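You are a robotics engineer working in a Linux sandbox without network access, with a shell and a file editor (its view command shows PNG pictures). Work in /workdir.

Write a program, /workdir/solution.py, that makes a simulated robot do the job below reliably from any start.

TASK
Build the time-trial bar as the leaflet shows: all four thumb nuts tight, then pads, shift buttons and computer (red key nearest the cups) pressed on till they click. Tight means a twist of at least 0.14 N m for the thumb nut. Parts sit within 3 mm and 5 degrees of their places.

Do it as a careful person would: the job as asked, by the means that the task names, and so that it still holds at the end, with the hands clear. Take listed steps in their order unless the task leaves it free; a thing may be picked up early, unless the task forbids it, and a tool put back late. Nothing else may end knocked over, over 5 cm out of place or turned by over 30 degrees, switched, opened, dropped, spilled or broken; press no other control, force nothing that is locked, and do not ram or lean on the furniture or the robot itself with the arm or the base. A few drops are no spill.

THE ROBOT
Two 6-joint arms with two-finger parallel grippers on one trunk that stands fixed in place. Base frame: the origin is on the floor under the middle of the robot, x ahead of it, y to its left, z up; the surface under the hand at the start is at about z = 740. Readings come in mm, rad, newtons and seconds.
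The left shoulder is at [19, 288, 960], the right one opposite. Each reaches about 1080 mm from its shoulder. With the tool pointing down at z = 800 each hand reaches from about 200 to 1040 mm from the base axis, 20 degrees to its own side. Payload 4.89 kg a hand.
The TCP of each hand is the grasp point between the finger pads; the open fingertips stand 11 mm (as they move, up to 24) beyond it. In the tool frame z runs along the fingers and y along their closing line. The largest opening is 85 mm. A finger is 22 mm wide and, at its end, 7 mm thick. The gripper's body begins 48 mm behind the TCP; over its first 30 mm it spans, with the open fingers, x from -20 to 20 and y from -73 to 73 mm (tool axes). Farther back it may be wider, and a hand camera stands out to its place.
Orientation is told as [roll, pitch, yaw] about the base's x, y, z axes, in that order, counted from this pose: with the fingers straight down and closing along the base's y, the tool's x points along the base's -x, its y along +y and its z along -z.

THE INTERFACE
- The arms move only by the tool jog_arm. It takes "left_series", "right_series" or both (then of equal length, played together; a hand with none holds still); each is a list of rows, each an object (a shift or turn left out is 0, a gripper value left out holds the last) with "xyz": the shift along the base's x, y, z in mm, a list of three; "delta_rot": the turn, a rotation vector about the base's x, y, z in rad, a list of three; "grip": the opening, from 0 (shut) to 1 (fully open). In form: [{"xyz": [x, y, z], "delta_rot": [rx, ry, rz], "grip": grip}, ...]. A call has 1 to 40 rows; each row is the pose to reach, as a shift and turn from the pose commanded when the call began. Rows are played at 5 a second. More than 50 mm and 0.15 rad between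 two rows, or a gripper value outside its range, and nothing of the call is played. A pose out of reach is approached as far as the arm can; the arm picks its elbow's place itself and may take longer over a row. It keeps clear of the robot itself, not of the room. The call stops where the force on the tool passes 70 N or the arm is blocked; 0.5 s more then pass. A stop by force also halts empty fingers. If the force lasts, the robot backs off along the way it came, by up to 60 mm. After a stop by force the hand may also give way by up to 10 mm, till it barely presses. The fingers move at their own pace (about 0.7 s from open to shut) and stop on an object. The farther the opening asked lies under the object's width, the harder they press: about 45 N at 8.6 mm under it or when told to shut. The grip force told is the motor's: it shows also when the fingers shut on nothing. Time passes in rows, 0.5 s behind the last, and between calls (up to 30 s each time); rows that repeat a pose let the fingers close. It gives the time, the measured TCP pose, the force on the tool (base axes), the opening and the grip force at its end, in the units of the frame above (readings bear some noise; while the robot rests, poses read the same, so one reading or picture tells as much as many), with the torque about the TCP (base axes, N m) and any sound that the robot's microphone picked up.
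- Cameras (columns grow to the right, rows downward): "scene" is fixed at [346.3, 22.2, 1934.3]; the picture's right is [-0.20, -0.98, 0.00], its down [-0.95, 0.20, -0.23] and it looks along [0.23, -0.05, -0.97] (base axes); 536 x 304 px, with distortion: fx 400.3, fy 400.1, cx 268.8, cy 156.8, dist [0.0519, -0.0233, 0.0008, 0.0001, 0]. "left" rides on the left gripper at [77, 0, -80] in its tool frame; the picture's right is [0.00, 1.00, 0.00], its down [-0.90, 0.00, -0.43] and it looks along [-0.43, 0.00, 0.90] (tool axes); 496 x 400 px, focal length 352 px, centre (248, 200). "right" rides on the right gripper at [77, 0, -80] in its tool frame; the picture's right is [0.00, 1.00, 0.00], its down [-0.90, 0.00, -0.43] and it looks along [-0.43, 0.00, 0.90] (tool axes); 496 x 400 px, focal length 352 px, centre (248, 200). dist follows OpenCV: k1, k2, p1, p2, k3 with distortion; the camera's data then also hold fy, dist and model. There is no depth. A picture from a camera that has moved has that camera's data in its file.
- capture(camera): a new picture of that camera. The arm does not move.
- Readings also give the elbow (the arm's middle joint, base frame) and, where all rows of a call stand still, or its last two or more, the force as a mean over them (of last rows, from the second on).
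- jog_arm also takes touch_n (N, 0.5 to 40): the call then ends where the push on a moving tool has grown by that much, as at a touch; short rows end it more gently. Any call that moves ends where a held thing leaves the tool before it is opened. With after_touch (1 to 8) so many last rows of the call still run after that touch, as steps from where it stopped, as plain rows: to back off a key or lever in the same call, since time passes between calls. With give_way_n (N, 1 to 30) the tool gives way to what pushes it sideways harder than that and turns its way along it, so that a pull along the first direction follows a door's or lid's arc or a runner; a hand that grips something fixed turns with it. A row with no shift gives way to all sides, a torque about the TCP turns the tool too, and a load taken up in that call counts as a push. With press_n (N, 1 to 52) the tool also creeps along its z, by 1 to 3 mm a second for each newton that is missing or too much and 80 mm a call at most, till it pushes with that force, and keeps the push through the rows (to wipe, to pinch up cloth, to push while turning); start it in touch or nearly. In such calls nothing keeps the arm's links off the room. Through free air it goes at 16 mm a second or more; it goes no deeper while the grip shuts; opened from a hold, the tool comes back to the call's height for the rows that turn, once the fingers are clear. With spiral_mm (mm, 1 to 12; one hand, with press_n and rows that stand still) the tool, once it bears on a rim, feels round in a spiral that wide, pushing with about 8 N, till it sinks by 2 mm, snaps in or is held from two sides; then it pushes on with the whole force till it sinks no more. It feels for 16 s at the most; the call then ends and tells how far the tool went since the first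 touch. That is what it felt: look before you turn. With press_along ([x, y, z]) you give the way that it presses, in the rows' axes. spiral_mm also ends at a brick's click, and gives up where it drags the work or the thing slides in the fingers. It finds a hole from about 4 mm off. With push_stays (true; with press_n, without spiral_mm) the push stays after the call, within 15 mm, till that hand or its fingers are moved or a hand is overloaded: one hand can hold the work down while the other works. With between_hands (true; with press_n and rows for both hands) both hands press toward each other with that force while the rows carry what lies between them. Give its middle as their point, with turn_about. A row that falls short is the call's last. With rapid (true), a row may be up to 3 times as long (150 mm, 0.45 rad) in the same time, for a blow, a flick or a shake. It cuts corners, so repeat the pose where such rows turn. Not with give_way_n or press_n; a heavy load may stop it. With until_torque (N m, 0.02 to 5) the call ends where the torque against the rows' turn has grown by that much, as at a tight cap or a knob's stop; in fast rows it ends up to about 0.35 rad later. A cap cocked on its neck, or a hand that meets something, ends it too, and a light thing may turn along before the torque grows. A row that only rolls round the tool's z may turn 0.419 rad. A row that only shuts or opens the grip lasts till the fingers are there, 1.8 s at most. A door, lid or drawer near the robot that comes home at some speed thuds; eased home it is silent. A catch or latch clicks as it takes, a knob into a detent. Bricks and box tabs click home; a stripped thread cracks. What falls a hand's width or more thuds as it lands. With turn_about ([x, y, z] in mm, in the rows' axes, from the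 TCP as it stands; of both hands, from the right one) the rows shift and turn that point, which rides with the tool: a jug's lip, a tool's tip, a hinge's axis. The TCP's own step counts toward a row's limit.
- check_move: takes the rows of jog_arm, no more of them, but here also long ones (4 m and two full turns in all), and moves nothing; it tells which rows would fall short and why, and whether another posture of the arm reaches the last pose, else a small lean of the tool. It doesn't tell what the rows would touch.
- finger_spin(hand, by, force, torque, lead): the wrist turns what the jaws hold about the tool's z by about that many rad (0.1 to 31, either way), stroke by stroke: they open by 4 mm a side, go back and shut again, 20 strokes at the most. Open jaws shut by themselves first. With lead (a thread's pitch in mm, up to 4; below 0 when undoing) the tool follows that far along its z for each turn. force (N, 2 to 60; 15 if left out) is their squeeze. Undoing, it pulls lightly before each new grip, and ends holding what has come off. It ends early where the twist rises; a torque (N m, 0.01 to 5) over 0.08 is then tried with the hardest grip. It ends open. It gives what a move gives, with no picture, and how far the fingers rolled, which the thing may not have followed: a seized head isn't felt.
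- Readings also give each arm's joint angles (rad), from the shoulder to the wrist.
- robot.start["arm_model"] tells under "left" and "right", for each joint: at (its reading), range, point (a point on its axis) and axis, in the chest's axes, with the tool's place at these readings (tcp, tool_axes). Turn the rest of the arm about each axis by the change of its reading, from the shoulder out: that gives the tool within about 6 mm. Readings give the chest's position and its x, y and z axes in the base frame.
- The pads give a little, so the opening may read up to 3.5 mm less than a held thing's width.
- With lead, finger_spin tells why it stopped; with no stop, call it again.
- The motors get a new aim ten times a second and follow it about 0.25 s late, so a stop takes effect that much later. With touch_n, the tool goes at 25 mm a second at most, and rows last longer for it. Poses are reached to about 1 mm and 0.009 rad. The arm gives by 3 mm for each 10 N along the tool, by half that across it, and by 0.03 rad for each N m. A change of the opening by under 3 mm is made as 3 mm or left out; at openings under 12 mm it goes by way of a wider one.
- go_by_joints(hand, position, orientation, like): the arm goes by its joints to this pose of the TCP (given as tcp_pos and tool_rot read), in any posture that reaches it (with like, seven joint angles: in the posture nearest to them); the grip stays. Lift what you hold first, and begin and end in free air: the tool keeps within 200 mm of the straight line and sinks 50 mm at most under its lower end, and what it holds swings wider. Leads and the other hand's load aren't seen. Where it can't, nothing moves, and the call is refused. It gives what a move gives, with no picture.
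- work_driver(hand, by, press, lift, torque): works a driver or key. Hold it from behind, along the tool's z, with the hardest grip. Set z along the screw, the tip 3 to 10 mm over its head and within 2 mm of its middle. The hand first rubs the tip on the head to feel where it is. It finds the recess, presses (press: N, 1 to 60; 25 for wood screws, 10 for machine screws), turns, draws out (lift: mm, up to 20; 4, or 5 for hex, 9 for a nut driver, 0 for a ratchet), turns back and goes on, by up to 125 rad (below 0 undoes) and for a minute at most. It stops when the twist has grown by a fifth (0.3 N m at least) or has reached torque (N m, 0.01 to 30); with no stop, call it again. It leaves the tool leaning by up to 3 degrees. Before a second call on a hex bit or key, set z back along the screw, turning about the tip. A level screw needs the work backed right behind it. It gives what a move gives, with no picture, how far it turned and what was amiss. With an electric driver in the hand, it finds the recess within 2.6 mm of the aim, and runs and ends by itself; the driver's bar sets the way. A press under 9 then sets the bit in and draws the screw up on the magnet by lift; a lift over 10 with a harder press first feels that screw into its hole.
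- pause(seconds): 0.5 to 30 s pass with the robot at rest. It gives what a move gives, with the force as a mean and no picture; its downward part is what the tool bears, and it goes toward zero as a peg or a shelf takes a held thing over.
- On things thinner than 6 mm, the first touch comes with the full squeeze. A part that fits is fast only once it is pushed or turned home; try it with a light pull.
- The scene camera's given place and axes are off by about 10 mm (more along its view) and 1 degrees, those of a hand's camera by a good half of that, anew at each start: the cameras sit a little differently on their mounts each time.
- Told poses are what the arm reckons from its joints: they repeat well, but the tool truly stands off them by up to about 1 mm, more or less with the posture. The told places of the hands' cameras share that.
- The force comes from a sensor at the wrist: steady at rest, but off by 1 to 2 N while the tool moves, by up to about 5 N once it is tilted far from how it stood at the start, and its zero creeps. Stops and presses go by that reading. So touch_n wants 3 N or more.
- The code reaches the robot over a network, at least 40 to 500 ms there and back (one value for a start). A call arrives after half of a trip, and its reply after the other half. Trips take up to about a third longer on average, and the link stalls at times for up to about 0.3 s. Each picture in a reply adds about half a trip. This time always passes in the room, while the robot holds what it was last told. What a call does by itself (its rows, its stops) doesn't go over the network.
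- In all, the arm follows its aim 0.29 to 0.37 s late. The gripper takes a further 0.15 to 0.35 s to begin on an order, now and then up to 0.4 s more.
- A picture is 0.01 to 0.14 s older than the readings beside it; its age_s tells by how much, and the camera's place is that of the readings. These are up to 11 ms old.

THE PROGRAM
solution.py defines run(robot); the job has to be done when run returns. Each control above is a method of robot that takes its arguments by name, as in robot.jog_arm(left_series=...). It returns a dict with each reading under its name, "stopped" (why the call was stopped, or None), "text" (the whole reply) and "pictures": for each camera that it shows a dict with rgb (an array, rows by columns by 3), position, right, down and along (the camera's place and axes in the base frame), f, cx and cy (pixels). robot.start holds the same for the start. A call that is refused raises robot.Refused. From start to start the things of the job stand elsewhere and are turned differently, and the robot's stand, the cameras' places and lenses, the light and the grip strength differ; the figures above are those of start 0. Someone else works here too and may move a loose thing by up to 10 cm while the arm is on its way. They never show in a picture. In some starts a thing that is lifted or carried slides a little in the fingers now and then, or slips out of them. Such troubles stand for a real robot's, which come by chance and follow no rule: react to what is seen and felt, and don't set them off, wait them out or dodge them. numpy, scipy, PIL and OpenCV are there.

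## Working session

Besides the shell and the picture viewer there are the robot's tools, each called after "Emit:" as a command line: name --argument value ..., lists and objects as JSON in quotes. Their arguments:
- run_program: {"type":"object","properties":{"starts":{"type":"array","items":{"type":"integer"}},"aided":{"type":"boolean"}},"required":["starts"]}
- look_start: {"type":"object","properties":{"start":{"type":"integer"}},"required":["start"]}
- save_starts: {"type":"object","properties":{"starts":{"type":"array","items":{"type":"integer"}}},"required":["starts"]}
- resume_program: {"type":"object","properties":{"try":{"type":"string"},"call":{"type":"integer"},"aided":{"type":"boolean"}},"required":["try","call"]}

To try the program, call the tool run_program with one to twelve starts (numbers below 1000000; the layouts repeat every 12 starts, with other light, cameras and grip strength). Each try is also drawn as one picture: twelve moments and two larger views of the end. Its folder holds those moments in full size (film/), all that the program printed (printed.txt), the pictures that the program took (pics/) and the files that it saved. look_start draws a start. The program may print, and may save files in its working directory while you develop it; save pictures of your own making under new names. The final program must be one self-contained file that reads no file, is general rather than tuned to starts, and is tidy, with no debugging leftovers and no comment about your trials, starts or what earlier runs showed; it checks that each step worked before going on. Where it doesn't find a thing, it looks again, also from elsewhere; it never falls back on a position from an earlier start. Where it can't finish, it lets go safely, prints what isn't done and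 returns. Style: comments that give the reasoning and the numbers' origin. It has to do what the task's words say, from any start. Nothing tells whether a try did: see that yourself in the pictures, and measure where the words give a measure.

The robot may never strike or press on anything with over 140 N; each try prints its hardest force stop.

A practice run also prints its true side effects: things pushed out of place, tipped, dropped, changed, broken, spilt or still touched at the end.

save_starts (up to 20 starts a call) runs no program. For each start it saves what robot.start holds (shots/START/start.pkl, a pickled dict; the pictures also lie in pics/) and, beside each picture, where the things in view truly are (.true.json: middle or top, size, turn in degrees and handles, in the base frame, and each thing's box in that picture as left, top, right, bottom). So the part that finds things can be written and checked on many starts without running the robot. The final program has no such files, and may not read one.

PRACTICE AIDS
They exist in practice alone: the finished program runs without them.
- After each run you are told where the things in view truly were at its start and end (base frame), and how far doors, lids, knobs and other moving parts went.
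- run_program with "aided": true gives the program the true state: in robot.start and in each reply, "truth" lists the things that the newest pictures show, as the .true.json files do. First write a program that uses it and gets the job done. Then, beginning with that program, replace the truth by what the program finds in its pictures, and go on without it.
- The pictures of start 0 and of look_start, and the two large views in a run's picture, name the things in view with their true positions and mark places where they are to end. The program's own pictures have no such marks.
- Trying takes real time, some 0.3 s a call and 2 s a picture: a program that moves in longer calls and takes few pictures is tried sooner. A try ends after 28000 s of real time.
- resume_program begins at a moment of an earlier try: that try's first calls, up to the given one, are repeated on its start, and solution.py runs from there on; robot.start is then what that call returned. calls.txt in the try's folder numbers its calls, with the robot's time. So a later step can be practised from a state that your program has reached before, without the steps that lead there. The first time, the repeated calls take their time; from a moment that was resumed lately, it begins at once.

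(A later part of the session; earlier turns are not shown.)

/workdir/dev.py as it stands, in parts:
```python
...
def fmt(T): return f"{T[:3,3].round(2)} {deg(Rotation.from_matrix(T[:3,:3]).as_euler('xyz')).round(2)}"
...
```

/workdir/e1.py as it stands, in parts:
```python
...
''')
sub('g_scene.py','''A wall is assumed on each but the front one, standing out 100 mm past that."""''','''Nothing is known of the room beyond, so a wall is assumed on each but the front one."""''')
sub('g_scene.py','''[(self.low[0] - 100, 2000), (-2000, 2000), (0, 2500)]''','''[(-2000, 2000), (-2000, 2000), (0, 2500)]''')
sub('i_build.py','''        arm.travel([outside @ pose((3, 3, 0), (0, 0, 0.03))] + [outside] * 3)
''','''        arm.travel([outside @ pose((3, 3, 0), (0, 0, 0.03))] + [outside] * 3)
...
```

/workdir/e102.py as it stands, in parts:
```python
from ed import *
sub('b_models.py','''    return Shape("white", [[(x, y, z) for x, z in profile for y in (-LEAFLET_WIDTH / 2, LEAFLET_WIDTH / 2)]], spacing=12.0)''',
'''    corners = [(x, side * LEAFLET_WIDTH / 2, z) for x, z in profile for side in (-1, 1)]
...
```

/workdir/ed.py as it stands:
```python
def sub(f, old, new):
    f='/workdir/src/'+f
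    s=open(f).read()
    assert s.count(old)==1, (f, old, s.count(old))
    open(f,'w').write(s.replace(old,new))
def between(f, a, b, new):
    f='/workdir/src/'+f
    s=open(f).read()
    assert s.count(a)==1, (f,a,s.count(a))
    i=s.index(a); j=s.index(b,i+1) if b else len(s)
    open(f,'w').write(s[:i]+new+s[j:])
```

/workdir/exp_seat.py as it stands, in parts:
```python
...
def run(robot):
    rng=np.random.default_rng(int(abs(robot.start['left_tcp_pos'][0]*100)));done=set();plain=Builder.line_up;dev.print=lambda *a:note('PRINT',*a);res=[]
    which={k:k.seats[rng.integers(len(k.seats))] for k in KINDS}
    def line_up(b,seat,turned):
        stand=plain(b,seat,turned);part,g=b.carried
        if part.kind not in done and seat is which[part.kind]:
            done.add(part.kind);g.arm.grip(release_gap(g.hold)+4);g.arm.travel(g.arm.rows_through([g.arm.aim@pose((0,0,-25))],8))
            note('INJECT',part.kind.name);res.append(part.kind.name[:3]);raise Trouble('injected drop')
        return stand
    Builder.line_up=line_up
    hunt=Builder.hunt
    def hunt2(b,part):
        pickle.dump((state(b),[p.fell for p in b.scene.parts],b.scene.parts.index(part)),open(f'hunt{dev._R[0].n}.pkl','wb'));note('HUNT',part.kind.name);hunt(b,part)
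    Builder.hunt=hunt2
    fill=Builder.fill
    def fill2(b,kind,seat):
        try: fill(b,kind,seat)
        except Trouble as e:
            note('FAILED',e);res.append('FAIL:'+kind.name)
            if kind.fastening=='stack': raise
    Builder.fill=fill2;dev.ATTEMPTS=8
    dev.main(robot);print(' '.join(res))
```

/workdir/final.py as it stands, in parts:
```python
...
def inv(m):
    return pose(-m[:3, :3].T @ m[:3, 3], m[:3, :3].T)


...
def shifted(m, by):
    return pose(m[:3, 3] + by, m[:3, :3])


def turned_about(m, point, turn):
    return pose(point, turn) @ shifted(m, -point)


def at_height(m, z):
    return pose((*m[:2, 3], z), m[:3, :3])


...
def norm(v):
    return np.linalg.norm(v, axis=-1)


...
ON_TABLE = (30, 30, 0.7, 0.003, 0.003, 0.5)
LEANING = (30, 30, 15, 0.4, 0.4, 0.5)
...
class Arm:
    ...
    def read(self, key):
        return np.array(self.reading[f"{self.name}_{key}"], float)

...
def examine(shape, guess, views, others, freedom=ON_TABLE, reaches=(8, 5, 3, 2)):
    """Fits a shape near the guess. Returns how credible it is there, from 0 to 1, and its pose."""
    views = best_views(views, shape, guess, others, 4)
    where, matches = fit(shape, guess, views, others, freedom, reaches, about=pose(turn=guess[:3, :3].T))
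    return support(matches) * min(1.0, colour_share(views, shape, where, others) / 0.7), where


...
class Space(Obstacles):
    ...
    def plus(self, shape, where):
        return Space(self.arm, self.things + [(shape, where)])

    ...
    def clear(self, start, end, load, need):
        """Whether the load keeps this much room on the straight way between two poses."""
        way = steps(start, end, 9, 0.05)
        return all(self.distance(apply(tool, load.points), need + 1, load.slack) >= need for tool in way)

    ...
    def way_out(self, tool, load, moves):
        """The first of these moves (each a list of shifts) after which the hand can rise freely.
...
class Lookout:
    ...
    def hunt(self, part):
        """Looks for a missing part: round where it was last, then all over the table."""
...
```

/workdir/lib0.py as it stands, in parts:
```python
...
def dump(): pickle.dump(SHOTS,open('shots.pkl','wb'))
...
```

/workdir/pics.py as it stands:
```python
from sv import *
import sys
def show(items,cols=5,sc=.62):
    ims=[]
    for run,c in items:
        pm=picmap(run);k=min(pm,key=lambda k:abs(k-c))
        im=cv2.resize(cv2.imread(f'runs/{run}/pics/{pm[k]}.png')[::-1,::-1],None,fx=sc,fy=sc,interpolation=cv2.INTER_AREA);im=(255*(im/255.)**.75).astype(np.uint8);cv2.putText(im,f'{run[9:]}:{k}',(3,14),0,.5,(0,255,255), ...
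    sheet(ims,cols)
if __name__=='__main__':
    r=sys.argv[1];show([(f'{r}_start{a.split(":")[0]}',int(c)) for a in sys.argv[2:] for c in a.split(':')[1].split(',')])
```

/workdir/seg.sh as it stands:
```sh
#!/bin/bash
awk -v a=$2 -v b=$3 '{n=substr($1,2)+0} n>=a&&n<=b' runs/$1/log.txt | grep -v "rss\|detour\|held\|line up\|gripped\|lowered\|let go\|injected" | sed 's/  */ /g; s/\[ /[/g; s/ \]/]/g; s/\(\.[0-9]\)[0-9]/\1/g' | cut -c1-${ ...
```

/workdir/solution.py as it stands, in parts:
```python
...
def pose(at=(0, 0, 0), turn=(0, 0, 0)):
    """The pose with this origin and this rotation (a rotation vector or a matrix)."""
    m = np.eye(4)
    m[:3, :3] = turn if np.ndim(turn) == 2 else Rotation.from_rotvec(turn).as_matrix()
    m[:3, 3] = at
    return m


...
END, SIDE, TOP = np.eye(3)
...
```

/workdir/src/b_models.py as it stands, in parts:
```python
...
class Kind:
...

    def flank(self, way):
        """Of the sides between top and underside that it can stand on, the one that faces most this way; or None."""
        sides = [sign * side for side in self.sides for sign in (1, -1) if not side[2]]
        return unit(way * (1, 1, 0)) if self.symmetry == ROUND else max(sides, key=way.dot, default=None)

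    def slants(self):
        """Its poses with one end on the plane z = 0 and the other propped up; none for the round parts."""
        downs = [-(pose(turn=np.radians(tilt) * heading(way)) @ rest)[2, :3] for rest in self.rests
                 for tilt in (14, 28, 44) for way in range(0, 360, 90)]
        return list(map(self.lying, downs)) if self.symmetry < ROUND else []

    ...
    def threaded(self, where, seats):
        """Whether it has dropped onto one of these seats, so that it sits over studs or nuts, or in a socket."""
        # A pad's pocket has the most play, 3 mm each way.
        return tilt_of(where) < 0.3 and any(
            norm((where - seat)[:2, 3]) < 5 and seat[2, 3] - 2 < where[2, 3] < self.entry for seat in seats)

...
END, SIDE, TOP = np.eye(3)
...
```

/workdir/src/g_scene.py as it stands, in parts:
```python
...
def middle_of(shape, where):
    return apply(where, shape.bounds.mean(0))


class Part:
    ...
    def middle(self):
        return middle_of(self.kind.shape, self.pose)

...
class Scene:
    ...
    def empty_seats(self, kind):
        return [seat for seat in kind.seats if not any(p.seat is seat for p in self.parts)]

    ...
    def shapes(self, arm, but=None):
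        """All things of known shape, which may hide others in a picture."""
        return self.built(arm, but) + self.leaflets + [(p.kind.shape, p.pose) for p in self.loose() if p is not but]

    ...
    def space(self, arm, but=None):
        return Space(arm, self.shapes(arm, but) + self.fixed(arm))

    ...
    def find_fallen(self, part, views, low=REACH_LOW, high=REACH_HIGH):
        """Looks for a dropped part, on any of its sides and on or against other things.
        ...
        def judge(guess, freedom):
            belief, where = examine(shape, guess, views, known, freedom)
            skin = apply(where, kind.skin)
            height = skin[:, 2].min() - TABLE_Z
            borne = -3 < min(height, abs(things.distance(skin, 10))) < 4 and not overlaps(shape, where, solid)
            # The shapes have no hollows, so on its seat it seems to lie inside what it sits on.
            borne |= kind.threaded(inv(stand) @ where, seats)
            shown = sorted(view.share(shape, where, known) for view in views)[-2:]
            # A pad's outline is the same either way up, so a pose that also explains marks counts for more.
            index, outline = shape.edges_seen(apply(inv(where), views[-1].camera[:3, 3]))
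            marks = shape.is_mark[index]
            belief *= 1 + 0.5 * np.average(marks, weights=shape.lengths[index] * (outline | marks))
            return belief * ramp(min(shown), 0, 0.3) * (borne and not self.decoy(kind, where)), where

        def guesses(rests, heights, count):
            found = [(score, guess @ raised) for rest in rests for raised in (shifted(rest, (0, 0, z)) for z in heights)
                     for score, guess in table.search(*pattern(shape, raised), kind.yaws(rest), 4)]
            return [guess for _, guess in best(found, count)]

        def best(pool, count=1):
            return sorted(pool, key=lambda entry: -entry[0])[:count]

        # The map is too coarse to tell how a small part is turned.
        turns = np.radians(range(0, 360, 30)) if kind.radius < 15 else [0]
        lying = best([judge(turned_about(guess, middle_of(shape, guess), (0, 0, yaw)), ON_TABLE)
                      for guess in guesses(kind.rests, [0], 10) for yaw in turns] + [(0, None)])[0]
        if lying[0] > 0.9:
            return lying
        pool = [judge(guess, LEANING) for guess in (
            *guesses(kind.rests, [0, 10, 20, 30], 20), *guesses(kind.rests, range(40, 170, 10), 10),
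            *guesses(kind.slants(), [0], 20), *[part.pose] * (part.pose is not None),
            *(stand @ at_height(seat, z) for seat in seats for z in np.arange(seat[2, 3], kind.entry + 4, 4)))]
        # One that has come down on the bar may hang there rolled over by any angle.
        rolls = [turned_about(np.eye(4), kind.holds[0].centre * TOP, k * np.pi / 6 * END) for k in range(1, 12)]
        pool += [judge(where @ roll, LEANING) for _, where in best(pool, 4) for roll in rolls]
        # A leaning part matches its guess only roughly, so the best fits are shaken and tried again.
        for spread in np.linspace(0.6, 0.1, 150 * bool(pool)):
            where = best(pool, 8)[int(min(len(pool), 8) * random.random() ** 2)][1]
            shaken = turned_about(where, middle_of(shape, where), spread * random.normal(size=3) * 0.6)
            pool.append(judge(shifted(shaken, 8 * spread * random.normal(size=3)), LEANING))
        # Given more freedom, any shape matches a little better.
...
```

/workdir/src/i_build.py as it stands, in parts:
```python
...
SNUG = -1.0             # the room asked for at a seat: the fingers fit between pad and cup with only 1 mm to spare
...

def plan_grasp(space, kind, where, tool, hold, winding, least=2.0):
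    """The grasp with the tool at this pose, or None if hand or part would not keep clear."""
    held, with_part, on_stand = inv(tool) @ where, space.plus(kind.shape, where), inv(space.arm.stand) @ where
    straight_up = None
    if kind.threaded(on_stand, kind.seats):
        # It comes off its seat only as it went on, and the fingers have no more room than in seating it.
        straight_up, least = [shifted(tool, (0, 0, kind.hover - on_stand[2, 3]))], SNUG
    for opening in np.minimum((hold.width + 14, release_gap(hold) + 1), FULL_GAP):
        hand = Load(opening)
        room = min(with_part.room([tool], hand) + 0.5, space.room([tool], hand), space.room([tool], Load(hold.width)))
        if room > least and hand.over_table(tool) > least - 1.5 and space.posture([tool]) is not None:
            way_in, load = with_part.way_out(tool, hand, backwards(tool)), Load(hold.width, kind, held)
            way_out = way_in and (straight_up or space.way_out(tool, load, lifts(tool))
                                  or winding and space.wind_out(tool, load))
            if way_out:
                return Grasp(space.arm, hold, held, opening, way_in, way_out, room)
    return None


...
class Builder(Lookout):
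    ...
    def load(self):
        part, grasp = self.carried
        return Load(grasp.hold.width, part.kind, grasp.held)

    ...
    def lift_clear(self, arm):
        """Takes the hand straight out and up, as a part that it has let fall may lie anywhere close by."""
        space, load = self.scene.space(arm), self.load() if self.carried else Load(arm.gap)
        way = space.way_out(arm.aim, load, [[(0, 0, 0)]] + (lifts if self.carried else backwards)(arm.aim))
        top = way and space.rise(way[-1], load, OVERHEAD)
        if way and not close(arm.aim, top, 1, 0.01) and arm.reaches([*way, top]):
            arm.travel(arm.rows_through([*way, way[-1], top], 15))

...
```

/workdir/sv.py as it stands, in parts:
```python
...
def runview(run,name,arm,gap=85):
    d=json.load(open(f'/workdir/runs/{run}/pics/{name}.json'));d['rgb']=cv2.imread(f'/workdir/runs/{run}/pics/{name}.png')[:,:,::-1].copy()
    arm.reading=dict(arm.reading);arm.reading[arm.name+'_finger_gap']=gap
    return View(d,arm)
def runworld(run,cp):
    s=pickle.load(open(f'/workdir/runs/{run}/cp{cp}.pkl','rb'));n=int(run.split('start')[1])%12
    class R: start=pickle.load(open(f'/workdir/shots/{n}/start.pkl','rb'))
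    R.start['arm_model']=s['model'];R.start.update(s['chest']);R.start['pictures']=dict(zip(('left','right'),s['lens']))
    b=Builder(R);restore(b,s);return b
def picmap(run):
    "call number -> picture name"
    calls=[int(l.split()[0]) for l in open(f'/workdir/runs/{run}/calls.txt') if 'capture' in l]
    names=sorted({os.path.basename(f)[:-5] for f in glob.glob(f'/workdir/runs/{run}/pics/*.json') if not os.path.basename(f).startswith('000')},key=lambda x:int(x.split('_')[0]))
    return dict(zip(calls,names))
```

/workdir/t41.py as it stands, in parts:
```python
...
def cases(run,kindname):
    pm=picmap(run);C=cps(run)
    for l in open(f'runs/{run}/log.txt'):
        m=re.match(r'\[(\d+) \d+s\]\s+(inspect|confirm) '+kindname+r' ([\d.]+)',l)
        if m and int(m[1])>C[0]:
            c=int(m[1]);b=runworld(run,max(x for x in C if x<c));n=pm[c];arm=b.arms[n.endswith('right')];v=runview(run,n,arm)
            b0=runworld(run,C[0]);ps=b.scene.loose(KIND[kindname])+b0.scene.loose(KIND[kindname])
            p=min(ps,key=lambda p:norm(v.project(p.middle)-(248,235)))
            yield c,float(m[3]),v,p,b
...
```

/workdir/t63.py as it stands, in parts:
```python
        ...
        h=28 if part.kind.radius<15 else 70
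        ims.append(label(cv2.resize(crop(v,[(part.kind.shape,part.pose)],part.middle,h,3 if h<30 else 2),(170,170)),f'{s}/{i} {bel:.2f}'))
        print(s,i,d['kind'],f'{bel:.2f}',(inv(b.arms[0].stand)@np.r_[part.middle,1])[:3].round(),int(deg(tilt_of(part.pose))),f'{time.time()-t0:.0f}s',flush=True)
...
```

```bash
cd /workdir && cmp solution.py final_051.py && echo safe; awk '{n=substr($1,2)+0} n>=326&&n<=421' runs/054_start133/log.txt | grep -v "PRINT\|detour\|rss" | sed 's/  */ /g; s/\[ /[/g' | cut -c1-150; python3 pics.py 054 133:329,332,335,362,365; ls runs/054_start133/*.pkl; ./seg.sh 054_start136 1052 1095
```

```text
safe
[326 546s] fallen silver riser 1.07 [649.37 -89.07 839.68] [-0.43 0.05 -0.2 ]
[332 580s] confirm silver riser 0.91 [649.17 -89.83 840.83] [-4.38 -0.2 -0.2 ]
[335 597s] inspect silver riser 0.94 [0.45 0.15 -0.31] [0.01 0.02 0.12]
[335 597s] take silver riser right hold[0.0, 0.0, 5.0] tilt 4.37 room 1.63 1
[342 608s] gripped 28.30 47.4 [0. -0.2 -0.3] [-0.04 0.21 -0.25] [0.04 0.1 0.29]
[343 609s] TROUBLE the right arm was stopped: stopped in row 7 (right hand): the held thing left the tool; the commanded pose is [649.66 -87.41 909.43
[344 610s] DROPPED silver riser [0.3 -53.22 169.77] [-175.43 -0.04 179.7 ]
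[346 612s] HUNT silver riser
[359 632s] fallen silver riser 1.03 [649.22 -88.98 849.92] [-179.97 0.11 -0.4 ]
[365 667s] confirm silver riser 1.03 [649.45 -88.87 853.01] [177.27 1.6 -0.39]
[365 667s] set aside silver riser [649.45 -88.87 853.01] [177.27 1.6 -0.39] 27 True
[368 700s] inspect silver riser 0.81 [-14.95 -0.55 1.29] [-0.04 0.15 -1.74]
[370 703s] set aside silver riser [634.47 -88.28 852.11] [177.28 1.54 1.36] 27 True
[373 712s] inspect silver riser 0.90 [2.04 1.28 1.04] [0.02 0.1 -0.19]
[373 712s] take silver riser right hold[-25.0, 0.0, 5.0] tilt 58.13 room 1.70 3
[380 722s] gripped 0.00 38.1 [-22.5 -1.7 8.3] [2.13 0.51 -6.67] [-0.15 0.06 -0.11]
[382 727s] TROUBLE the fingers didn't shut on the silver riser [544.88 -91.09 898.26] [-174.79 58.21 -173.93] 42.00 [-0.2 -1. -0.1]
[384 730s] set aside silver riser [636.52 -89.57 851.08] [177.31 1.44 1.55] 27 True
[388 737s] inspect silver riser 0.91 [8.68 -0.32 0.31] [0.07 0.03 1.41]
[390 740s] set aside silver riser [645.18 -89.03 850.54] [177.34 1.35 0.15] 27 True
[393 745s] inspect silver riser 0.90 [3.51 -0.14 -0.03] [0.02 0. 0.16]
[395 747s] set aside silver riser [648.69 -88.88 850.47] [177.36 1.34 -0.01] 27 True
[398 752s] inspect silver riser 0.97 [0.98 -0.06 -0.11] [0.01 0.01 0.08]
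[398 752s] take silver riser right hold[0.0, 0.0, 5.0] tilt 2.63 room 2.11 3
[405 762s] gripped 28.10 47.3 [-0.5 -2.8 0. ] [-0.39 -0.08 -0.07] [-0.11 0.02 0.08]
[407 765s] TROUBLE the right arm was stopped: stopped in row 9 (right hand): the force on the tool passed its limit at 80 N (the [649.63 -88.76 866.88
[411 769s] TROUBLE the right arm was stopped: stopped in row 5 (right hand): the force on the tool passed its limit at 95 N (the [649.93 -88.56 867.68
[411 769s] FAILED the silver riser could not be mounted
[418 784s] set down [500.21 -338.88 782.92] [-179.46 61.21 0.31]
runs/054_start133/cp158.pkl
runs/054_start133/cp259.pkl
runs/054_start133/cp285.pkl
runs/054_start133/cp97.pkl
runs/054_start133/hunt113.pkl
runs/054_start133/hunt176.pkl
runs/054_start133/hunt217.pkl
runs/054_start133/hunt313.pkl
runs/054_start133/hunt346.pkl
[1052 2613s] fallen shift button 0.8 [863.4 -34.8 969.3] [161.1 10.0 81.8]
[1058 2637s] confirm shift button 0.8 [871.5 -39.2 942.2] [-17.0 -0.0 68.7]
[1058 2637s] set aside shift button [871.5 -39.2 942.2] [-17.0 -0.0 68.7] 9 True
[1061 2656s] inspect shift button 0.8 [-0.0 0.0 0.2] [-0.0 -0.3 -0.]
[1061 2656s] take shift button right hold[0, 0, 15] tilt 17.1 room 4.8 1
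[1073 2679s] set down [490.1 -309.4 740.9] [0. 0.1 59.9]
[1076 2684s] HUNT shift button
[1089 2704s] fallen shift button 1.1 [491.1 -310.2 739.8] [0.0 0. -11.5]
[1095 2718s] confirm shift button 1.1 [491.5 -310.4 740.3] [0.0 -0.0 -94.1]
```

View /workdir/v/a.png

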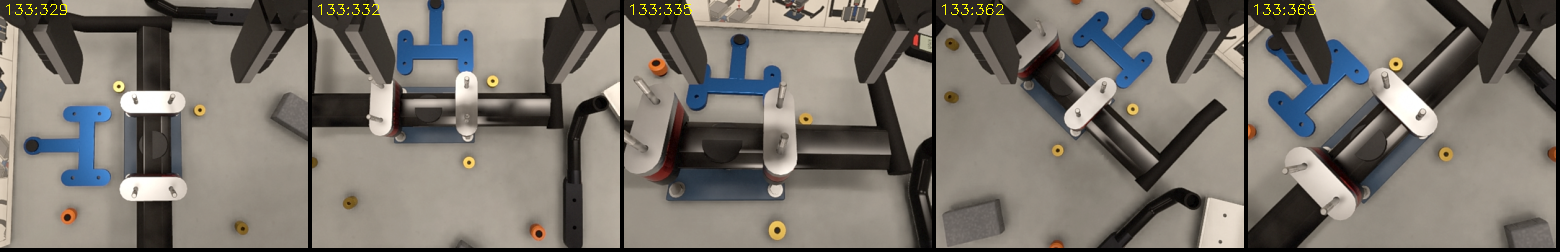

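```bash
cd /workdir && python3 - <<'EOF'
from ed import *
sub('g_scene.py','''            belief, where = examine(shape, guess, views, known, freedom)
            skin =''','''            belief, where = examine(shape, guess, views, known, freedom)
            where = kind.face_up(where)
            skin =''')
sub('g_scene.py','''        lying = best([judge(turned_about(guess, middle_of(shape, guess), (0, 0, yaw)), ON_TABLE)
                      for guess in guesses(kind.rests, [0], 10) for yaw in turns] + [(0, None)])[0]
''','''        on_table = [turned_about(guess, middle_of(shape, guess), (0, 0, yaw))
                    for guess in guesses(kind.rests, [0], 10) for yaw in turns]
        on_seats = [stand @ at_height(seat, z) for seat in seats for z in np.arange(seat[2, 3], kind.entry + 2, 2)]
        lying = best([judge(guess, ON_TABLE) for guess in on_table + on_seats] + [(0, None)])[0]
''')
sub('g_scene.py','''            *guesses(kind.slants(), [0], 20), *[part.pose] * (part.pose is not None),
            *(stand @ at_height(seat, z) for seat in seats for z in np.arange(seat[2, 3], kind.entry + 4, 4)))]
''','''            *guesses(kind.slants(), [0], 20), *on_seats, *[part.pose] * (part.pose is not None))]
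''')
sub('b_models.py','''    def flank(self, way):
''','''    def face_up(self, where):
        """The same pose told with the top uppermost, if this is a riser or a nut, which are alike either way up."""
        reversible = not any(side[2] for side in self.sides)
        return where @ self.lying(TOP) if reversible and where[2, 2] < -0.5 else where

    def flank(self, way):
''')
between('i_build.py','def plan_grasp(','    for opening in np.minimum','''def off_seat(arm, kind, tool, held):
    """The way out for a part on a seat, which comes off only as it went on; None for a part anywhere else."""
    on_stand = inv(arm.stand) @ tool @ held
    return [shifted(tool, (0, 0, kind.hover - on_stand[2, 3]))] if kind.threaded(on_stand, kind.seats) else None


def plan_grasp(space, kind, where, tool, hold, winding, least=2.0):
    """The grasp with the tool at this pose, or None if hand or part would not keep clear."""
    held, with_part = inv(tool) @ where, space.plus(kind.shape, where)
    straight_up = off_seat(space.arm, kind, tool, held)
    if straight_up:
        least = SNUG
''')
sub('i_build.py','''        way = space.way_out(arm.aim, load, [[(0, 0, 0)]] + (lifts if self.carried else backwards)(arm.aim))
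''','''        way = (self.carried and off_seat(arm, self.carried[0].kind, arm.aim, self.carried[1].held)
               or space.way_out(arm.aim, load, [[(0, 0, 0)]] + (lifts if self.carried else backwards)(arm.aim)))
''')
EOF
cat > t105.py <<'EOF'
from sv import *
import dev,re,sys
for run in sys.argv[1:]:
    pm=picmap(run);log=open(f'runs/{run}/log.txt').read().split('\n')
    for f in sorted(glob.glob(f'runs/{run}/hunt*.pkl'),key=lambda f:int(re.findall(r'hunt(\d+)',f)[0])):
        n=int(re.findall(r'hunt(\d+)',f)[0]);s,fell,i=pickle.load(open(f,'rb'));pickle.dump(s,open(f'runs/{run}/cp99999.pkl','wb'))
        b=runworld(run,99999);part=b.scene.parts[i];K=part.kind;part.fell=True
        ends=[int(l[1:].split()[0]) for l in log if 'fallen' in l and int(l[1:].split()[0])>n][0]
        for cs in ([c for c in pm if n<c<=ends],[c for c in pm if c>ends][:2]):
            views=[runview(run,pm[c],b.arms[0 if 'left' in pm[c] else 1]) for c in cs]
            m,r=(part.last[:2],300) if len(cs)>2 else (part.middle[:2],K.radius+40)
            t0=time.time();bel,w=b.scene.find_fallen(part,views,m-r,m+r);part.pose=w;S=views[-1].arm.stand;known=b.scene.shapes(views[-1].arm,part)
            other=[s for s in b.scene.empty_seats(K) if norm((inv(S)@w-s)[:2,3])>20]
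            false=max([examine(K.shape,S@at_height(s,z),views,known,fr)[0] for s in other for z in np.arange(s[2,3],K.entry+2,2) for fr in (ON_TABLE,LEANING)],default=-1)
            print(run[-3:],n,K.name,len(cs),f'{bel:.2f}',re.sub(' +',' ',fmt(inv(S)@w)),K.threaded(inv(S)@w,K.seats),f'empty seat {false:.2f}',flush=True)
EOF
(python3 t105.py 054_start133 > o1.txt 2>&1 &  python3 t105.py 054_start136 > o2.txt 2>&1; wait); cat o1.txt o2.txt
```

```text
133 113 thumb nut 4 1.05 [ 58.79 -102.56 -0.09] [ 0.17 -0.03 -149.39] False empty seat 0.00
133 113 thumb nut 2 0.98 [ 59.2 -102.88 0.34] [ 0.02 0.16 130.03] False empty seat 0.00
133 176 red riser 4 1.06 [-150.95 -368.81 1.07] [-0.08 0.14 83.94] False empty seat 0.00
133 176 red riser 2 1.05 [-151.08 -369.6 1.01] [-0.06 0.1 83.78] False empty seat 0.00
133 217 red riser 4 1.01 [ 0.08 -54.98 79.86] [-0.02 -0.05 1.27] True empty seat -1.00
133 217 red riser 2 1.07 [ 0.11 -54.65 80.27] [0.02 0.04 0.83] True empty seat -1.00
133 313 silver riser 4 1.07 [ 0.12 -54.97 99.91] [-0.04 -0.01 -0.1 ] True empty seat -1.00
133 313 silver riser 2 0.90 [ -0.07 -55.16 100.39] [-0.01 0.01 -0.14] True empty seat -1.00
133 346 silver riser 4 1.03 [ -0.09 -54.93 100.91] [ 0. 0.01 -0.3 ] True empty seat -1.00
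133 346 silver riser 2 0.94 [ 0.08 -55. 102.67] [-0.03 0.03 -0.23] True empty seat -1.00
136 148 red riser 4 1.02 [ 0.06 54.95 80.44] [0.01 0.02 1.13] True empty seat 0.01
136 148 red riser 2 1.07 [ 0.09 54.91 79.93] [0.02 0.01 1.14] True empty seat 0.01
136 283 silver riser 4 1.04 [ -0.44 -54.94 100.5 ] [-0.02 0.03 0.82] True empty seat -1.00
136 283 silver riser 2 1.06 [ -0.45 -55.2 99.88] [-0.01 0.04 0.79] True empty seat -1.00
136 371 bridge 4 0.98 [ -0.54 0.27 109.82] [-0.07 0.44 -0.04] True empty seat -1.00
136 371 bridge 2 1.04 [ -0.62 0.38 109.78] [-0. 0.3 0. ] True empty seat -1.00
136 497 extension 4 0.91 [ -0.77 -54.9 122.11] [-0.9 5.13 -1.05] True empty seat -1.00
136 497 extension 2 0.96 [ -0.47 -54.85 122.01] [-0.77 4.74 -0.97] True empty seat -1.00
136 617 cup 4 0.99 [ -0.64 -54.62 130.01] [0.06 0.12 0.3 ] True empty seat -1.00
136 617 cup 2 0.98 [ -0.3 -54.79 129.97] [0.09 0.03 0.37] True empty seat -1.00
136 704 thumb nut 4 1.10 [-22.22 55.08 139.52] [ 0.01 -0.02 0.26] True empty seat 0.00
136 704 thumb nut 2 1.10 [-22.09 54.94 139.66] [ 0.01 0. -10.87] True empty seat 0.00
136 882 pad 4 0.71 [ 0.42 54.84 135.45] [0.1 0.03 0.83] True empty seat 0.10
136 882 pad 2 1.00 [ 0.36 54.61 135.25] [ 0.13 -0.16 0.53] True empty seat 0.05
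136 1039 shift button 4 0.86 [165.84 -49.05 228.77] [160.62 -6.12 16.24] False empty seat -1.00
136 1039 shift button 2 0.86 [164.31 -46.61 226.08] [146.52 17.84 60.98] False empty seat -1.00
136 1076 shift button 4 1.10 [-208.01 -325.89 -0.09] [ -0.03 -0.01 -11.52] False empty seat 0.00
136 1076 shift button 2 1.11 [-207.59 -326.1 0.38] [ 0.03 -0.07 -94.09] False empty seat 0.00
136 1167 computer 4 1.15 [ 92.56 -0.1 119.24] [0. 0.11 0.88] True empty seat -1.00
136 1167 computer 2 1.15 [ 92.48 -0.49 119.47] [ 0.01 -0.04 0.67] True empty seat -1.00
```

```bash
cd /workdir && python3 - <<'EOF'
from ed import *
sub('g_scene.py','''            # The shapes have no hollows, so on its seat it seems to lie inside what it sits on.
            borne |= kind.threaded(inv(stand) @ where, seats)
''','''            if kind.threaded(inv(stand) @ where, seats):
                # The shapes have no hollows, so there it only seems to overlap; and it beats a perch on the rim.
                borne, belief = True, 1.15 * belief
''')
EOF
sed -i 's/^        n=int(re.findall(r.hunt(.d+).,f)\[0\]);/        n=int(re.findall(r"hunt(\\d+)",f)[0])\n        if os.environ.get("N") and str(n) not in os.environ["N"].split(","): continue\n        /' t105.py
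(N=313,346 python3 t105.py 054_start133 > o1.txt 2>&1 &  N=1039,497,882 python3 t105.py 054_start136 > o2.txt 2>&1; wait); cat o1.txt o2.txt; sed -n '/def find_fallen/,$p' src/g_scene.py
```

```text
133 313 silver riser 4 1.23 [ 0.12 -54.97 99.91] [-0.04 -0.01 -0.1 ] True empty seat -1.00
133 313 silver riser 2 1.04 [ -0.07 -55.16 100.39] [-0.01 0.01 -0.14] True empty seat -1.00
133 346 silver riser 4 1.18 [ -0.09 -54.93 100.91] [ 0. 0.01 -0.3 ] True empty seat -1.00
133 346 silver riser 2 1.08 [ 0.08 -55. 102.67] [-0.03 0.03 -0.23] True empty seat -1.00
136 497 extension 4 1.05 [ -0.77 -54.9 122.11] [-0.9 5.13 -1.05] True empty seat -1.00
136 497 extension 2 1.00 [ 1.11 -54.91 120.5 ] [-0.22 0.54 -0.56] True empty seat -1.00
136 882 pad 4 0.81 [ 0.42 54.84 135.45] [0.1 0.03 0.83] True empty seat 0.10
136 882 pad 2 1.15 [ 0.36 54.61 135.25] [ 0.13 -0.16 0.53] True empty seat 0.05
136 1039 shift button 4 0.86 [165.84 -49.05 228.77] [160.62 -6.12 16.24] False empty seat -1.00
136 1039 shift button 2 1.06 [172.32 -53.12 202.16] [-15.03 -5.85 67.57] True empty seat -1.00
    def find_fallen(self, part, views, low=REACH_LOW, high=REACH_HIGH):
        """Looks for a dropped part, on any of its sides and on or against other things.

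        Returns how credible the best pose is, and that pose.
        """
        kind, shape, random = part.kind, part.kind.shape, np.random.default_rng(0)
        known = self.shapes(views[-1].arm, part)
        table = self.map(views, [each for each in known if each[0].colour == shape.colour] + self.leaflets, low, high)
        # It can't lie where something else does: what was there before it fell, unless it knocked that aside.
        solid = self.built(views[-1].arm) + self.leaflets + (self.clutter if part.handled else [])
        solid += [(p.kind.shape, p.pose) for p in self.loose() if p is not part and self.match(p, views)[0] > 0.7]
        things, stand, seats = Obstacles(known), views[-1].arm.stand, self.empty_seats(kind)

        def judge(guess, freedom):
            belief, where = examine(shape, guess, views, known, freedom)
            where = kind.face_up(where)
            skin = apply(where, kind.skin)
            height = skin[:, 2].min() - TABLE_Z
            borne = -3 < min(height, abs(things.distance(skin, 10))) < 4 and not overlaps(shape, where, solid)
            if kind.threaded(inv(stand) @ where, seats):
                # The shapes have no hollows, so there it only seems to overlap; and it beats a perch on the rim.
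                borne, belief = True, 1.15 * belief
            shown = sorted(view.share(shape, where, known) for view in views)[-2:]
            # A pad's outline is the same either way up, so a pose that also explains marks counts for more.
            index, outline = shape.edges_seen(apply(inv(where), views[-1].camera[:3, 3]))
            marks = shape.is_mark[index]
            belief *= 1 + 0.5 * np.average(marks, weights=shape.lengths[index] * (outline | marks))
            return belief * ramp(min(shown), 0, 0.3) * (borne and not self.decoy(kind, where)), where

        def guesses(rests, heights, count):
            found = [(score, guess @ raised) for rest in rests for raised in (shifted(rest, (0, 0, z)) for z in heights)
                     for score, guess in table.search(*pattern(shape, raised), kind.yaws(rest), 4)]
            return [guess for _, guess in best(found, count)]

        def best(pool, count=1):
            return sorted(pool, key=lambda entry: -entry[0])[:count]

        # The map is too coarse to tell how a small part is turned.
        turns = np.radians(range(0, 360, 30)) if kind.radius < 15 else [0]
        on_table = [turned_about(guess, middle_of(shape, guess), (0, 0, yaw))
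                    for guess in guesses(kind.rests, [0], 10) for yaw in turns]
        on_seats = [stand @ at_height(seat, z) for seat in seats for z in np.arange(seat[2, 3], kind.entry + 2, 2)]
        lying = best([judge(guess, ON_TABLE) for guess in on_table + on_seats] + [(0, None)])[0]
        if lying[0] > 0.9:
            return lying
        pool = [judge(guess, LEANING) for guess in (
            *guesses(kind.rests, [0, 10, 20, 30], 20), *guesses(kind.rests, range(40, 170, 10), 10),
            *guesses(kind.slants(), [0], 20), *on_seats, *[part.pose] * (part.pose is not None))]
        # One that has come down on the bar may hang there rolled over by any angle.
        rolls = [turned_about(np.eye(4), kind.holds[0].centre * TOP, k * np.pi / 6 * END) for k in range(1, 12)]
        pool += [judge(where @ roll, LEANING) for _, where in best(pool, 4) for roll in rolls]
        # A leaning part matches its guess only roughly, so the best fits are shaken and tried again.
        for spread in np.linspace(0.6, 0.1, 150 * bool(pool)):
            where = best(pool, 8)[int(min(len(pool), 8) * random.random() ** 2)][1]
            shaken = turned_about(where, middle_of(shape, where), spread * random.normal(size=3) * 0.6)
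            pool.append(judge(shifted(shaken, 8 * spread * random.normal(size=3)), LEANING))
        # Given more freedom, any shape matches a little better.
        return best([lying] + [entry for entry in pool if entry[0] > lying[0] + 0.08])[0]
```

```bash
cd /workdir && python3 - <<'EOF'
from ed import *
between('g_scene.py','        on_table = [turned_about','        pool = [judge(guess, LEANING)','''        lying = best([judge(turned_about(guess, middle_of(shape, guess), (0, 0, yaw)), ON_TABLE)
                      for guess in guesses(kind.rests, [0], 10) for yaw in turns] + [(0, None)])[0]
        if lying[0] > 0.9:
            return lying
        on_seats = [stand @ at_height(seat, z) for seat in seats for z in np.arange(seat[2, 3], kind.entry + 2, 2)]
        lying = best([lying] + [judge(guess, ON_TABLE) for guess in on_seats])[0]
''')
EOF
(N=313,346,217 python3 t105.py 054_start133 > o1.txt 2>&1 &  N=1039,497,882 python3 t105.py 054_start136 > o2.txt 2>&1; wait); cat o1.txt o2.txt; sed -i 's/dev.ATTEMPTS=8/dev.ATTEMPTS=12/' exp_seat.py; cp exp_seat.py solution.py
```

```text
133 217 red riser 4 1.16 [ 0.08 -54.98 79.86] [-0.02 -0.05 1.27] True empty seat -1.00
133 217 red riser 2 1.23 [ 0.11 -54.65 80.27] [0.02 0.04 0.83] True empty seat -1.00
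133 313 silver riser 4 1.23 [ 0.12 -54.97 99.91] [-0.04 -0.01 -0.1 ] True empty seat -1.00
133 313 silver riser 2 1.04 [ -0.07 -55.16 100.39] [-0.01 0.01 -0.14] True empty seat -1.00
133 346 silver riser 4 1.18 [ -0.09 -54.93 100.91] [ 0. 0.01 -0.3 ] True empty seat -1.00
133 346 silver riser 2 1.18 [ -0.07 -55.3 103.41] [-2.69 1.31 -0.25] True empty seat -1.00
136 497 extension 4 1.05 [ -0.77 -54.9 122.11] [-0.9 5.13 -1.05] True empty seat -1.00
136 497 extension 2 1.11 [ -0.47 -54.85 122.01] [-0.77 4.74 -0.97] True empty seat -1.00
136 882 pad 4 0.81 [ 0.42 54.84 135.45] [0.1 0.03 0.83] True empty seat 0.10
136 882 pad 2 1.15 [ 0.36 54.61 135.25] [ 0.13 -0.16 0.53] True empty seat 0.05
136 1039 shift button 4 0.86 [165.84 -49.05 228.77] [160.62 -6.12 16.24] False empty seat -1.00
136 1039 shift button 2 1.06 [172.32 -53.12 202.16] [-15.03 -5.85 67.57] True empty seat -1.00
```

```bash
cd /workdir && python3 - <<'EOF'
from ed import *
sub('g_scene.py','''                borne, belief = True, 1.15 * belief
''','''                borne, belief = True, 1.15 * belief
                if kind.fastening == "stack":
                    # Views from above hardly tell its roll, and pinched askew it would jam on the studs.
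                    where = where @ pose(turn=-where[2, 1] * END)
''')
EOF
N=346 python3 t105.py 054_start133; cp exp_seat.py solution.py
```

```text
133 346 silver riser 4 1.18 [ -0.09 -54.93 100.91] [-0.15 0.01 -0.3 ] True empty seat -1.00
133 346 silver riser 2 1.18 [ -0.07 -55.3 103.41] [ 0.16 -1.32 179.75] True empty seat -1.00
```

Emit:
run_program --starts '[133,130]'

```text
start 133: the program ran to its end; ended at 3209 s after 1427 calls; force stops 0; side effects: none; picture: runs/055_start133/film.png
truly, at the start (base frame, mm): tall red riser middle [868.0, 203.0, 750.0], turned 23.0 degrees; tall red riser middle [512.0, -399.0, 750.0], turned 0.0 degrees; short silver riser middle [640.0, 410.0, 745.0], turned 17.0 degrees; short silver riser middle [846.0, -598.0, 745.0], turned 1.0 degrees; blue bridge middle [798.0, -35.0, 746.0], turned -90.0 degrees; bar extension middle [649.0, 245.0, 782.0], turned -79.0 degrees; bar extension middle [545.0, -273.0, 782.0], turned -93.0 degrees; white arm cup middle [528.0, 375.0, 750.0], turned 33.0 degrees; white arm cup middle [668.0, -387.0, 750.0], turned 120.0 degrees; thumb nut middle [501.0, 106.0, 746.0], turned 19.0 degrees; grey arm pad middle [810.0, 372.0, 750.0], turned -89.0 degrees; orange shift button middle [788.0, 80.0, 752.0], turned 34.0 degrees; thumb nut middle [568.0, 178.0, 746.0], turned -154.0 degrees; thumb nut middle [567.0, -95.0, 746.0], turned 108.0 degrees; grey arm pad middle [388.0, -80.0, 750.0], turned -123.0 degrees; orange shift button middle [454.0, -206.0, 752.0], turned -155.0 degrees
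truly, at the end (base frame, mm): tall red riser middle [650.0, -90.0, 830.0], turned 90.0 degrees; short silver riser middle [650.0, -90.0, 845.0], turned 90.0 degrees; blue bridge middle [683.0, -35.0, 856.0], turned -90.0 degrees; bar extension middle [713.0, 20.0, 900.0], turned -90.0 degrees; bar extension middle [714.0, -90.0, 900.0], turned -90.0 degrees; white arm cup middle [650.0, -90.0, 880.0], turned -90.0 degrees; white arm cup middle [650.0, 20.0, 880.0], turned 89.0 degrees; grey arm pad middle [650.0, 20.0, 884.0], turned -90.0 degrees; orange shift button middle [822.0, 19.0, 949.0], turned 41.0 degrees; grey arm pad middle [650.0, -90.0, 884.0], turned -90.0 degrees; orange shift button middle [822.0, -89.0, 949.0], turned -176.0 degrees; bike computer middle [742.0, -36.0, 867.0], turned -90.0 degrees
red sil bri ext cup thu pad shi com

start 130: the program ran to its end; ended at 3311 s after 1471 calls; force stops 0; side effects: none; picture: runs/055_start130/film.png
truly, at the start (base frame, mm): tall red riser middle [792.0, 313.0, 750.0], turned 104.0 degrees; tall red riser middle [587.0, -428.0, 750.0], turned -45.0 degrees; short silver riser middle [718.0, 42.0, 745.0], turned -129.0 degrees; short silver riser middle [478.0, -505.0, 745.0], turned -23.0 degrees; blue bridge middle [681.0, -91.0, 746.0], turned -90.0 degrees; bar extension middle [443.0, 124.0, 782.0], turned 86.0 degrees; bar extension middle [646.0, -292.0, 782.0], turned -90.0 degrees; white arm cup middle [513.0, 334.0, 750.0], turned -98.0 degrees; white arm cup middle [333.0, -337.0, 750.0], turned -114.0 degrees; thumb nut middle [374.0, -59.0, 746.0], turned 131.0 degrees; thumb nut middle [612.0, 341.0, 746.0], turned 33.0 degrees; grey arm pad middle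 [704.0, 211.0, 750.0], turned -162.0 degrees; orange shift button middle [640.0, -218.0, 752.0], turned 55.0 degrees; thumb nut middle [512.0, -166.0, 746.0], turned -176.0 degrees; thumb nut middle [488.0, -278.0, 746.0], turned 116.0 degrees; grey arm pad middle [774.0, -469.0, 750.0], turned -74.0 degrees
truly, at the end (base frame, mm): tall red riser middle [550.0, -140.0, 830.0], turned -90.0 degrees; short silver riser middle [550.0, -140.0, 845.0], turned -90.0 degrees; blue bridge middle [583.0, -85.0, 856.0], turned -90.0 degrees; bar extension middle [614.0, -30.0, 900.0], turned -90.0 degrees; bar extension middle [614.0, -141.0, 900.0], turned -90.0 degrees; white arm cup middle [551.0, -31.0, 880.0], turned -90.0 degrees; white arm cup middle [550.0, -140.0, 880.0], turned -90.0 degrees; grey arm pad middle [551.0, -31.0, 884.0], turned -90.0 degrees; orange shift button middle [722.0, -141.0, 949.0], turned -63.0 degrees; grey arm pad middle [550.0, -140.0, 884.0], turned -90.0 degrees; orange shift button middle [722.0, -30.0, 949.0], turned -92.0 degrees; bike computer middle [642.0, -86.0, 867.0], turned -90.0 degrees
red sil bri ext cup thu pad shi FAIL:shift button com
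```

```bash
cd /workdir && cp final_051.py solution.py; for r in runs/055_start*; do echo $r; grep -E "INJECT|confirm|TROUBLE|FAILED|Given|built|SLID" $r/log.txt | grep -v "injected" | sed 's/  */ /g; s/\[ /[/g' | cut -c1-120 | head -50; done
```

```text
runs/055_start130
[102 148s] confirm thumb nut 0.97 [512.54 -165.95 739.5 ] [0.01 -0.02 -2.8 ]
[105 151s] confirm thumb nut 1.00 [488.02 -278.15 739.34] [0. -0.01 -1.92]
[140 217s] confirm thumb nut 1.09 [487.88 -166.2 740.33] [-0. 0. 33.36]
[160 251s] INJECT red riser
[182 318s] confirm red riser 1.22 [549.49 -30.37 820.15] [-0. -0.05 -0.73]
[304 522s] INJECT silver riser
[326 580s] confirm silver riser 1.24 [549.86 -140.79 840.73] [0.01 -0.07 179.34]
[375 661s] INJECT bridge
[400 732s] confirm bridge 1.17 [549.27 -85.44 849.61] [-0. 0.1 -0.13]
[493 923s] INJECT extension
[515 982s] confirm extension 1.14 [549.25 -140.64 860.94] [-0. 4.36 -0.78]
[569 1081s] INJECT cup
[591 1142s] confirm cup 1.20 [549.54 -30.95 870.67] [-0. -0.01 0.16]
[819 1992s] INJECT thumb nut
[841 2043s] confirm thumb nut 1.27 [571.27 -140.09 879.11] [-0.04 -0.06 6.27]
[958 2389s] INJECT pad
[980 2453s] confirm pad 1.11 [551.22 -140.24 877.15] [0.15 0.21 2.43]
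[1047 2576s] INJECT shift button
[1069 2645s] confirm shift button 1.31 [722.04 -30.63 941.88] [-7.78 -11.35 -11.46]
[1088 2690s] TROUBLE the right arm was stopped: it fell short [720.58 -30.71 994.05] [180. -0.29 179.71] 22.70 [2.5 -0.8
[1114 2736s] TROUBLE the left arm was stopped: it fell short [722.23 -30.04 995.64] [-180. 0.34 -179.83] 22.70 [2.4 2.3 
[1139 2772s] TROUBLE the left arm was stopped: it fell short [721.96 -29.75 996.59] [-180. 0.17 -179.83] 22.70 [0.7 3.3 
[1164 2808s] TROUBLE the left arm was stopped: it fell short [721.95 -30.26 996.07] [179.89 0.4 180. ] 22.70 [2.4 1.9 7.
[1189 2844s] TROUBLE the left arm was stopped: it fell short [722.19 -29.71 996.52] [179.83 0.29 -179.77] 22.70 [0.7 3.6
[1214 2881s] TROUBLE the left arm was stopped: it fell short [722.64 -30.02 995.96] [-179.89 0.11 -179.71] 22.70 [0.9 3.
[1239 2917s] TROUBLE the left arm was stopped: it fell short [722.09 -30.5 995.7 ] [180. 0.29 180. ] 22.70 [-0.3 2.2 9.2
[1264 2954s] TROUBLE the left arm was stopped: it fell short [722.03 -29.89 996.24] [179.83 0.11 -179.71] 22.70 [1.7 3.2
[1289 2991s] TROUBLE the left arm was stopped: it fell short [721.95 -29.61 995.67] [179.83 0.11 180. ] 22.70 [1.6 2.9 9
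[1314 3028s] TROUBLE the left arm was stopped: it fell short [722.48 -30.2 996.38] [179.89 0.29 -179.89] 22.70 [2.4 1.7 
[1339 3064s] TROUBLE the left arm was stopped: it fell short [722.77 -30.61 996.48] [179.83 0.17 -179.77] 22.70 [3. 1.8 
[1339 3064s] FAILED the shift button could not be mounted
[1409 3178s] INJECT computer
[1431 3238s] confirm computer 1.37 [641.56 -86.51 859.76] [0.02 -0.04 -0.85]
runs/055_start133
[133 208s] confirm thumb nut 1.04 [707.92 -137.03 740.22] [-0.01 -0.02 -115.61]
[189 290s] INJECT red riser
[211 353s] confirm red riser 1.23 [648.9 -88.94 820.36] [0. 0.06 -0.53]
[294 499s] INJECT silver riser
[316 554s] confirm silver riser 1.14 [649.07 -88.86 840.03] [0. 0.05 -0.14]
[361 624s] INJECT bridge
[387 696s] confirm bridge 1.18 [649.12 -34.38 849.4 ] [0. 0.07 0.2 ]
[474 850s] TROUBLE the right arm was stopped: stopped in row 4 (right hand): the held thing left the tool; the commanded
[496 904s] confirm extension 0.91 [478.66 -282.95 753.95] [75.59 -0.19 0.21]
[534 993s] confirm extension 0.93 [563.85 -278.9 739.58] [-0.04 -0.09 179.76]
[570 1044s] INJECT extension
[594 1111s] confirm extension 1.11 [648.55 -89.45 860.92] [-0. 4.98 0.43]
[634 1195s] TROUBLE the left arm was stopped: stopped in row 15 (left hand): the held thing left the tool; the commanded
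[656 1226s] confirm cup 1.05 [555.18 -2.79 745.55] [-4.67 3.83 132.03]
[673 1271s] SLID 0.98 [0.48 0.1 2.23] [0.29 -0.31 -0.02]
[681 1279s] INJECT cup
[705 1347s] confirm cup 1.20 [649.03 20.48 870.78] [-0. -0.03 0.07]
[769 1466s] confirm cup 1.01 [413.6 -310.86 740.64] [0.07 0.01 0.25]
[972 2219s] INJECT thumb nut
[994 2266s] confirm thumb nut 1.27 [670.95 -89.34 880.04] [0.11 0.05 14.92]
[1046 2518s] INJECT pad
[1068 2577s] confirm pad 1.13 [647.72 21.27 876.43] [0.52 -0.31 0.15]
[1170 2745s] SLID 0.88 [-0.03 -0.25 3.63] [-0.05 -0.17 0.02]
[1170 2745s] TROUBLE the shift button has slid in the fingers [818.38 19.95 1003.04] [179.87 12.13 179.72] 22.80 [-1.7 -
[1229 2834s] INJECT shift button
[1251 2893s] confirm shift button 1.31 [820.38 -87.79 943.59] [-4.98 15.53 -21.32]
[1288 2963s] confirm shift button 1.09 [503.74 -309.95 740.1 ] [-0.04 0. 6.85]
[1300 2982s] TROUBLE the fingers didn't shut on the shift button [503.74 -310.21 845.68] [-179.89 -0.11 -173.3 ] 36.70 [
[1368 3074s] INJECT computer
[1396 3152s] confirm computer 1.40 [742.23 -34.19 859.38] [0.17 0.12 1.87]
[1427 3209s] PRINT The bar is built.
```

```bash
cd /workdir && cmp solution.py final_051.py && echo safe; awk '{n=substr($1,2)+0} n>=1066&&n<=1165' runs/055_start130/log.txt | grep -v "PRINT\|detour\|rss" | sed 's/  */ /g; s/\[ /[/g' | cut -c1-160; python3 pics.py 055 130:1072,1083,1086,1099,1110
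```

```text
safe
[1069 2645s] confirm shift button 1.31 [722.04 -30.63 941.88] [-7.78 -11.35 -11.46]
[1075 2670s] inspect shift button 0.97 [-0.38 0.34 0.42] [0.01 -0.01 0. ]
[1075 2670s] take shift button right hold[0, 0, 15] tilt 0.03 room 7.50 1
[1082 2680s] gripped 22.70 53.7 [-0.3 -0.9 1.6] [0.5 -0.13 0.47] [0.08 0.12 -0.12]
[1086 2687s] held 0.93 [-0.17 0.1 0.03] [0.57 0.05 0. ]
[1086 2687s] line up [-0.09 0.23 18.96] [0.68 0.05 -0.02] stand [-0.18 -0.13 0.01] [0. 0. 0.01]
[1088 2690s] TROUBLE the right arm was stopped: it fell short [720.58 -30.71 994.05] [180. -0.29 179.71] 22.70 [2.5 -0.8 7. ]
[1095 2703s] set down [703.06 199.85 738.57] [0.03 0.05 -90.29]
[1101 2716s] inspect shift button 0.93 [0.3 -0.56 0.29] [-0. -0.01 -0. ]
[1101 2716s] take shift button left hold[0, 0, 15] tilt 0.01 room 7.50 1
[1108 2727s] gripped 22.70 53.4 [-0.6 0.4 0.2] [-0.4 -0.23 -0.17] [0.11 0.11 0.34]
[1112 2733s] held 0.91 [-0.02 -0.05 0.01] [0.2 0.04 -0. ]
[1112 2733s] line up [-0.15 0.13 19.02] [0.38 0.06 -0.06] stand [0.04 -0.17 -0.05] [-0. -0.01 0.01]
[1114 2736s] TROUBLE the left arm was stopped: it fell short [722.23 -30.04 995.64] [-180. 0.34 -179.83] 22.70 [2.4 2.3 7.7]
[1121 2748s] set down [792.93 170.48 739.51] [-0.03 0.04 -119.91]
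[1126 2754s] inspect shift button 1.00 [-0.06 -0.05 0.35] [0. 0. 0.]
[1126 2754s] take shift button left hold[0, 0, 15] tilt 0.00 room 7.50 1
[1133 2764s] gripped 22.70 53.5 [-0.7 0.3 0.1] [-0.21 -0.25 -0.02] [0. -0.11 -0. ]
[1137 2770s] held 0.89 [-0.03 -0.07 0. ] [-0.02 0.09 0. ]
[1137 2770s] line up [0.43 -0.55 19.15] [-0.25 0.14 -0.4 ] stand [-0.06 -0.16 0.01] [0. 0. 0.01]
[1139 2772s] TROUBLE the left arm was stopped: it fell short [721.96 -29.75 996.59] [-180. 0.17 -179.83] 22.70 [0.7 3.3 8.9]
[1146 2785s] set down [792.54 170.07 740.4 ] [-0.25 -0.14 -120.31]
[1151 2790s] inspect shift button 1.00 [-0.1 0.29 0.41] [-0. -0.01 -0. ]
[1151 2790s] take shift button left hold[0, 0, 15] tilt 0.01 room 7.50 1
[1158 2800s] gripped 22.70 53.5 [-0.3 0.2 0.6] [-0.06 -0.49 -0.07] [-0.29 -0.29 -0.23]
[1162 2806s] held 0.91 [0. -0.13 0.02] [0.04 -0.13 0.01]
[1162 2806s] line up [0.16 -0.45 18.91] [-0.12 -0.14 -0.18] stand [-0.1 0.07 -0.01] [-0. -0. 0.]
[1164 2808s] TROUBLE the left arm was stopped: it fell short [721.95 -30.26 996.07] [179.89 0.4 180. ] 22.70 [2.4 1.9 7.4]
```

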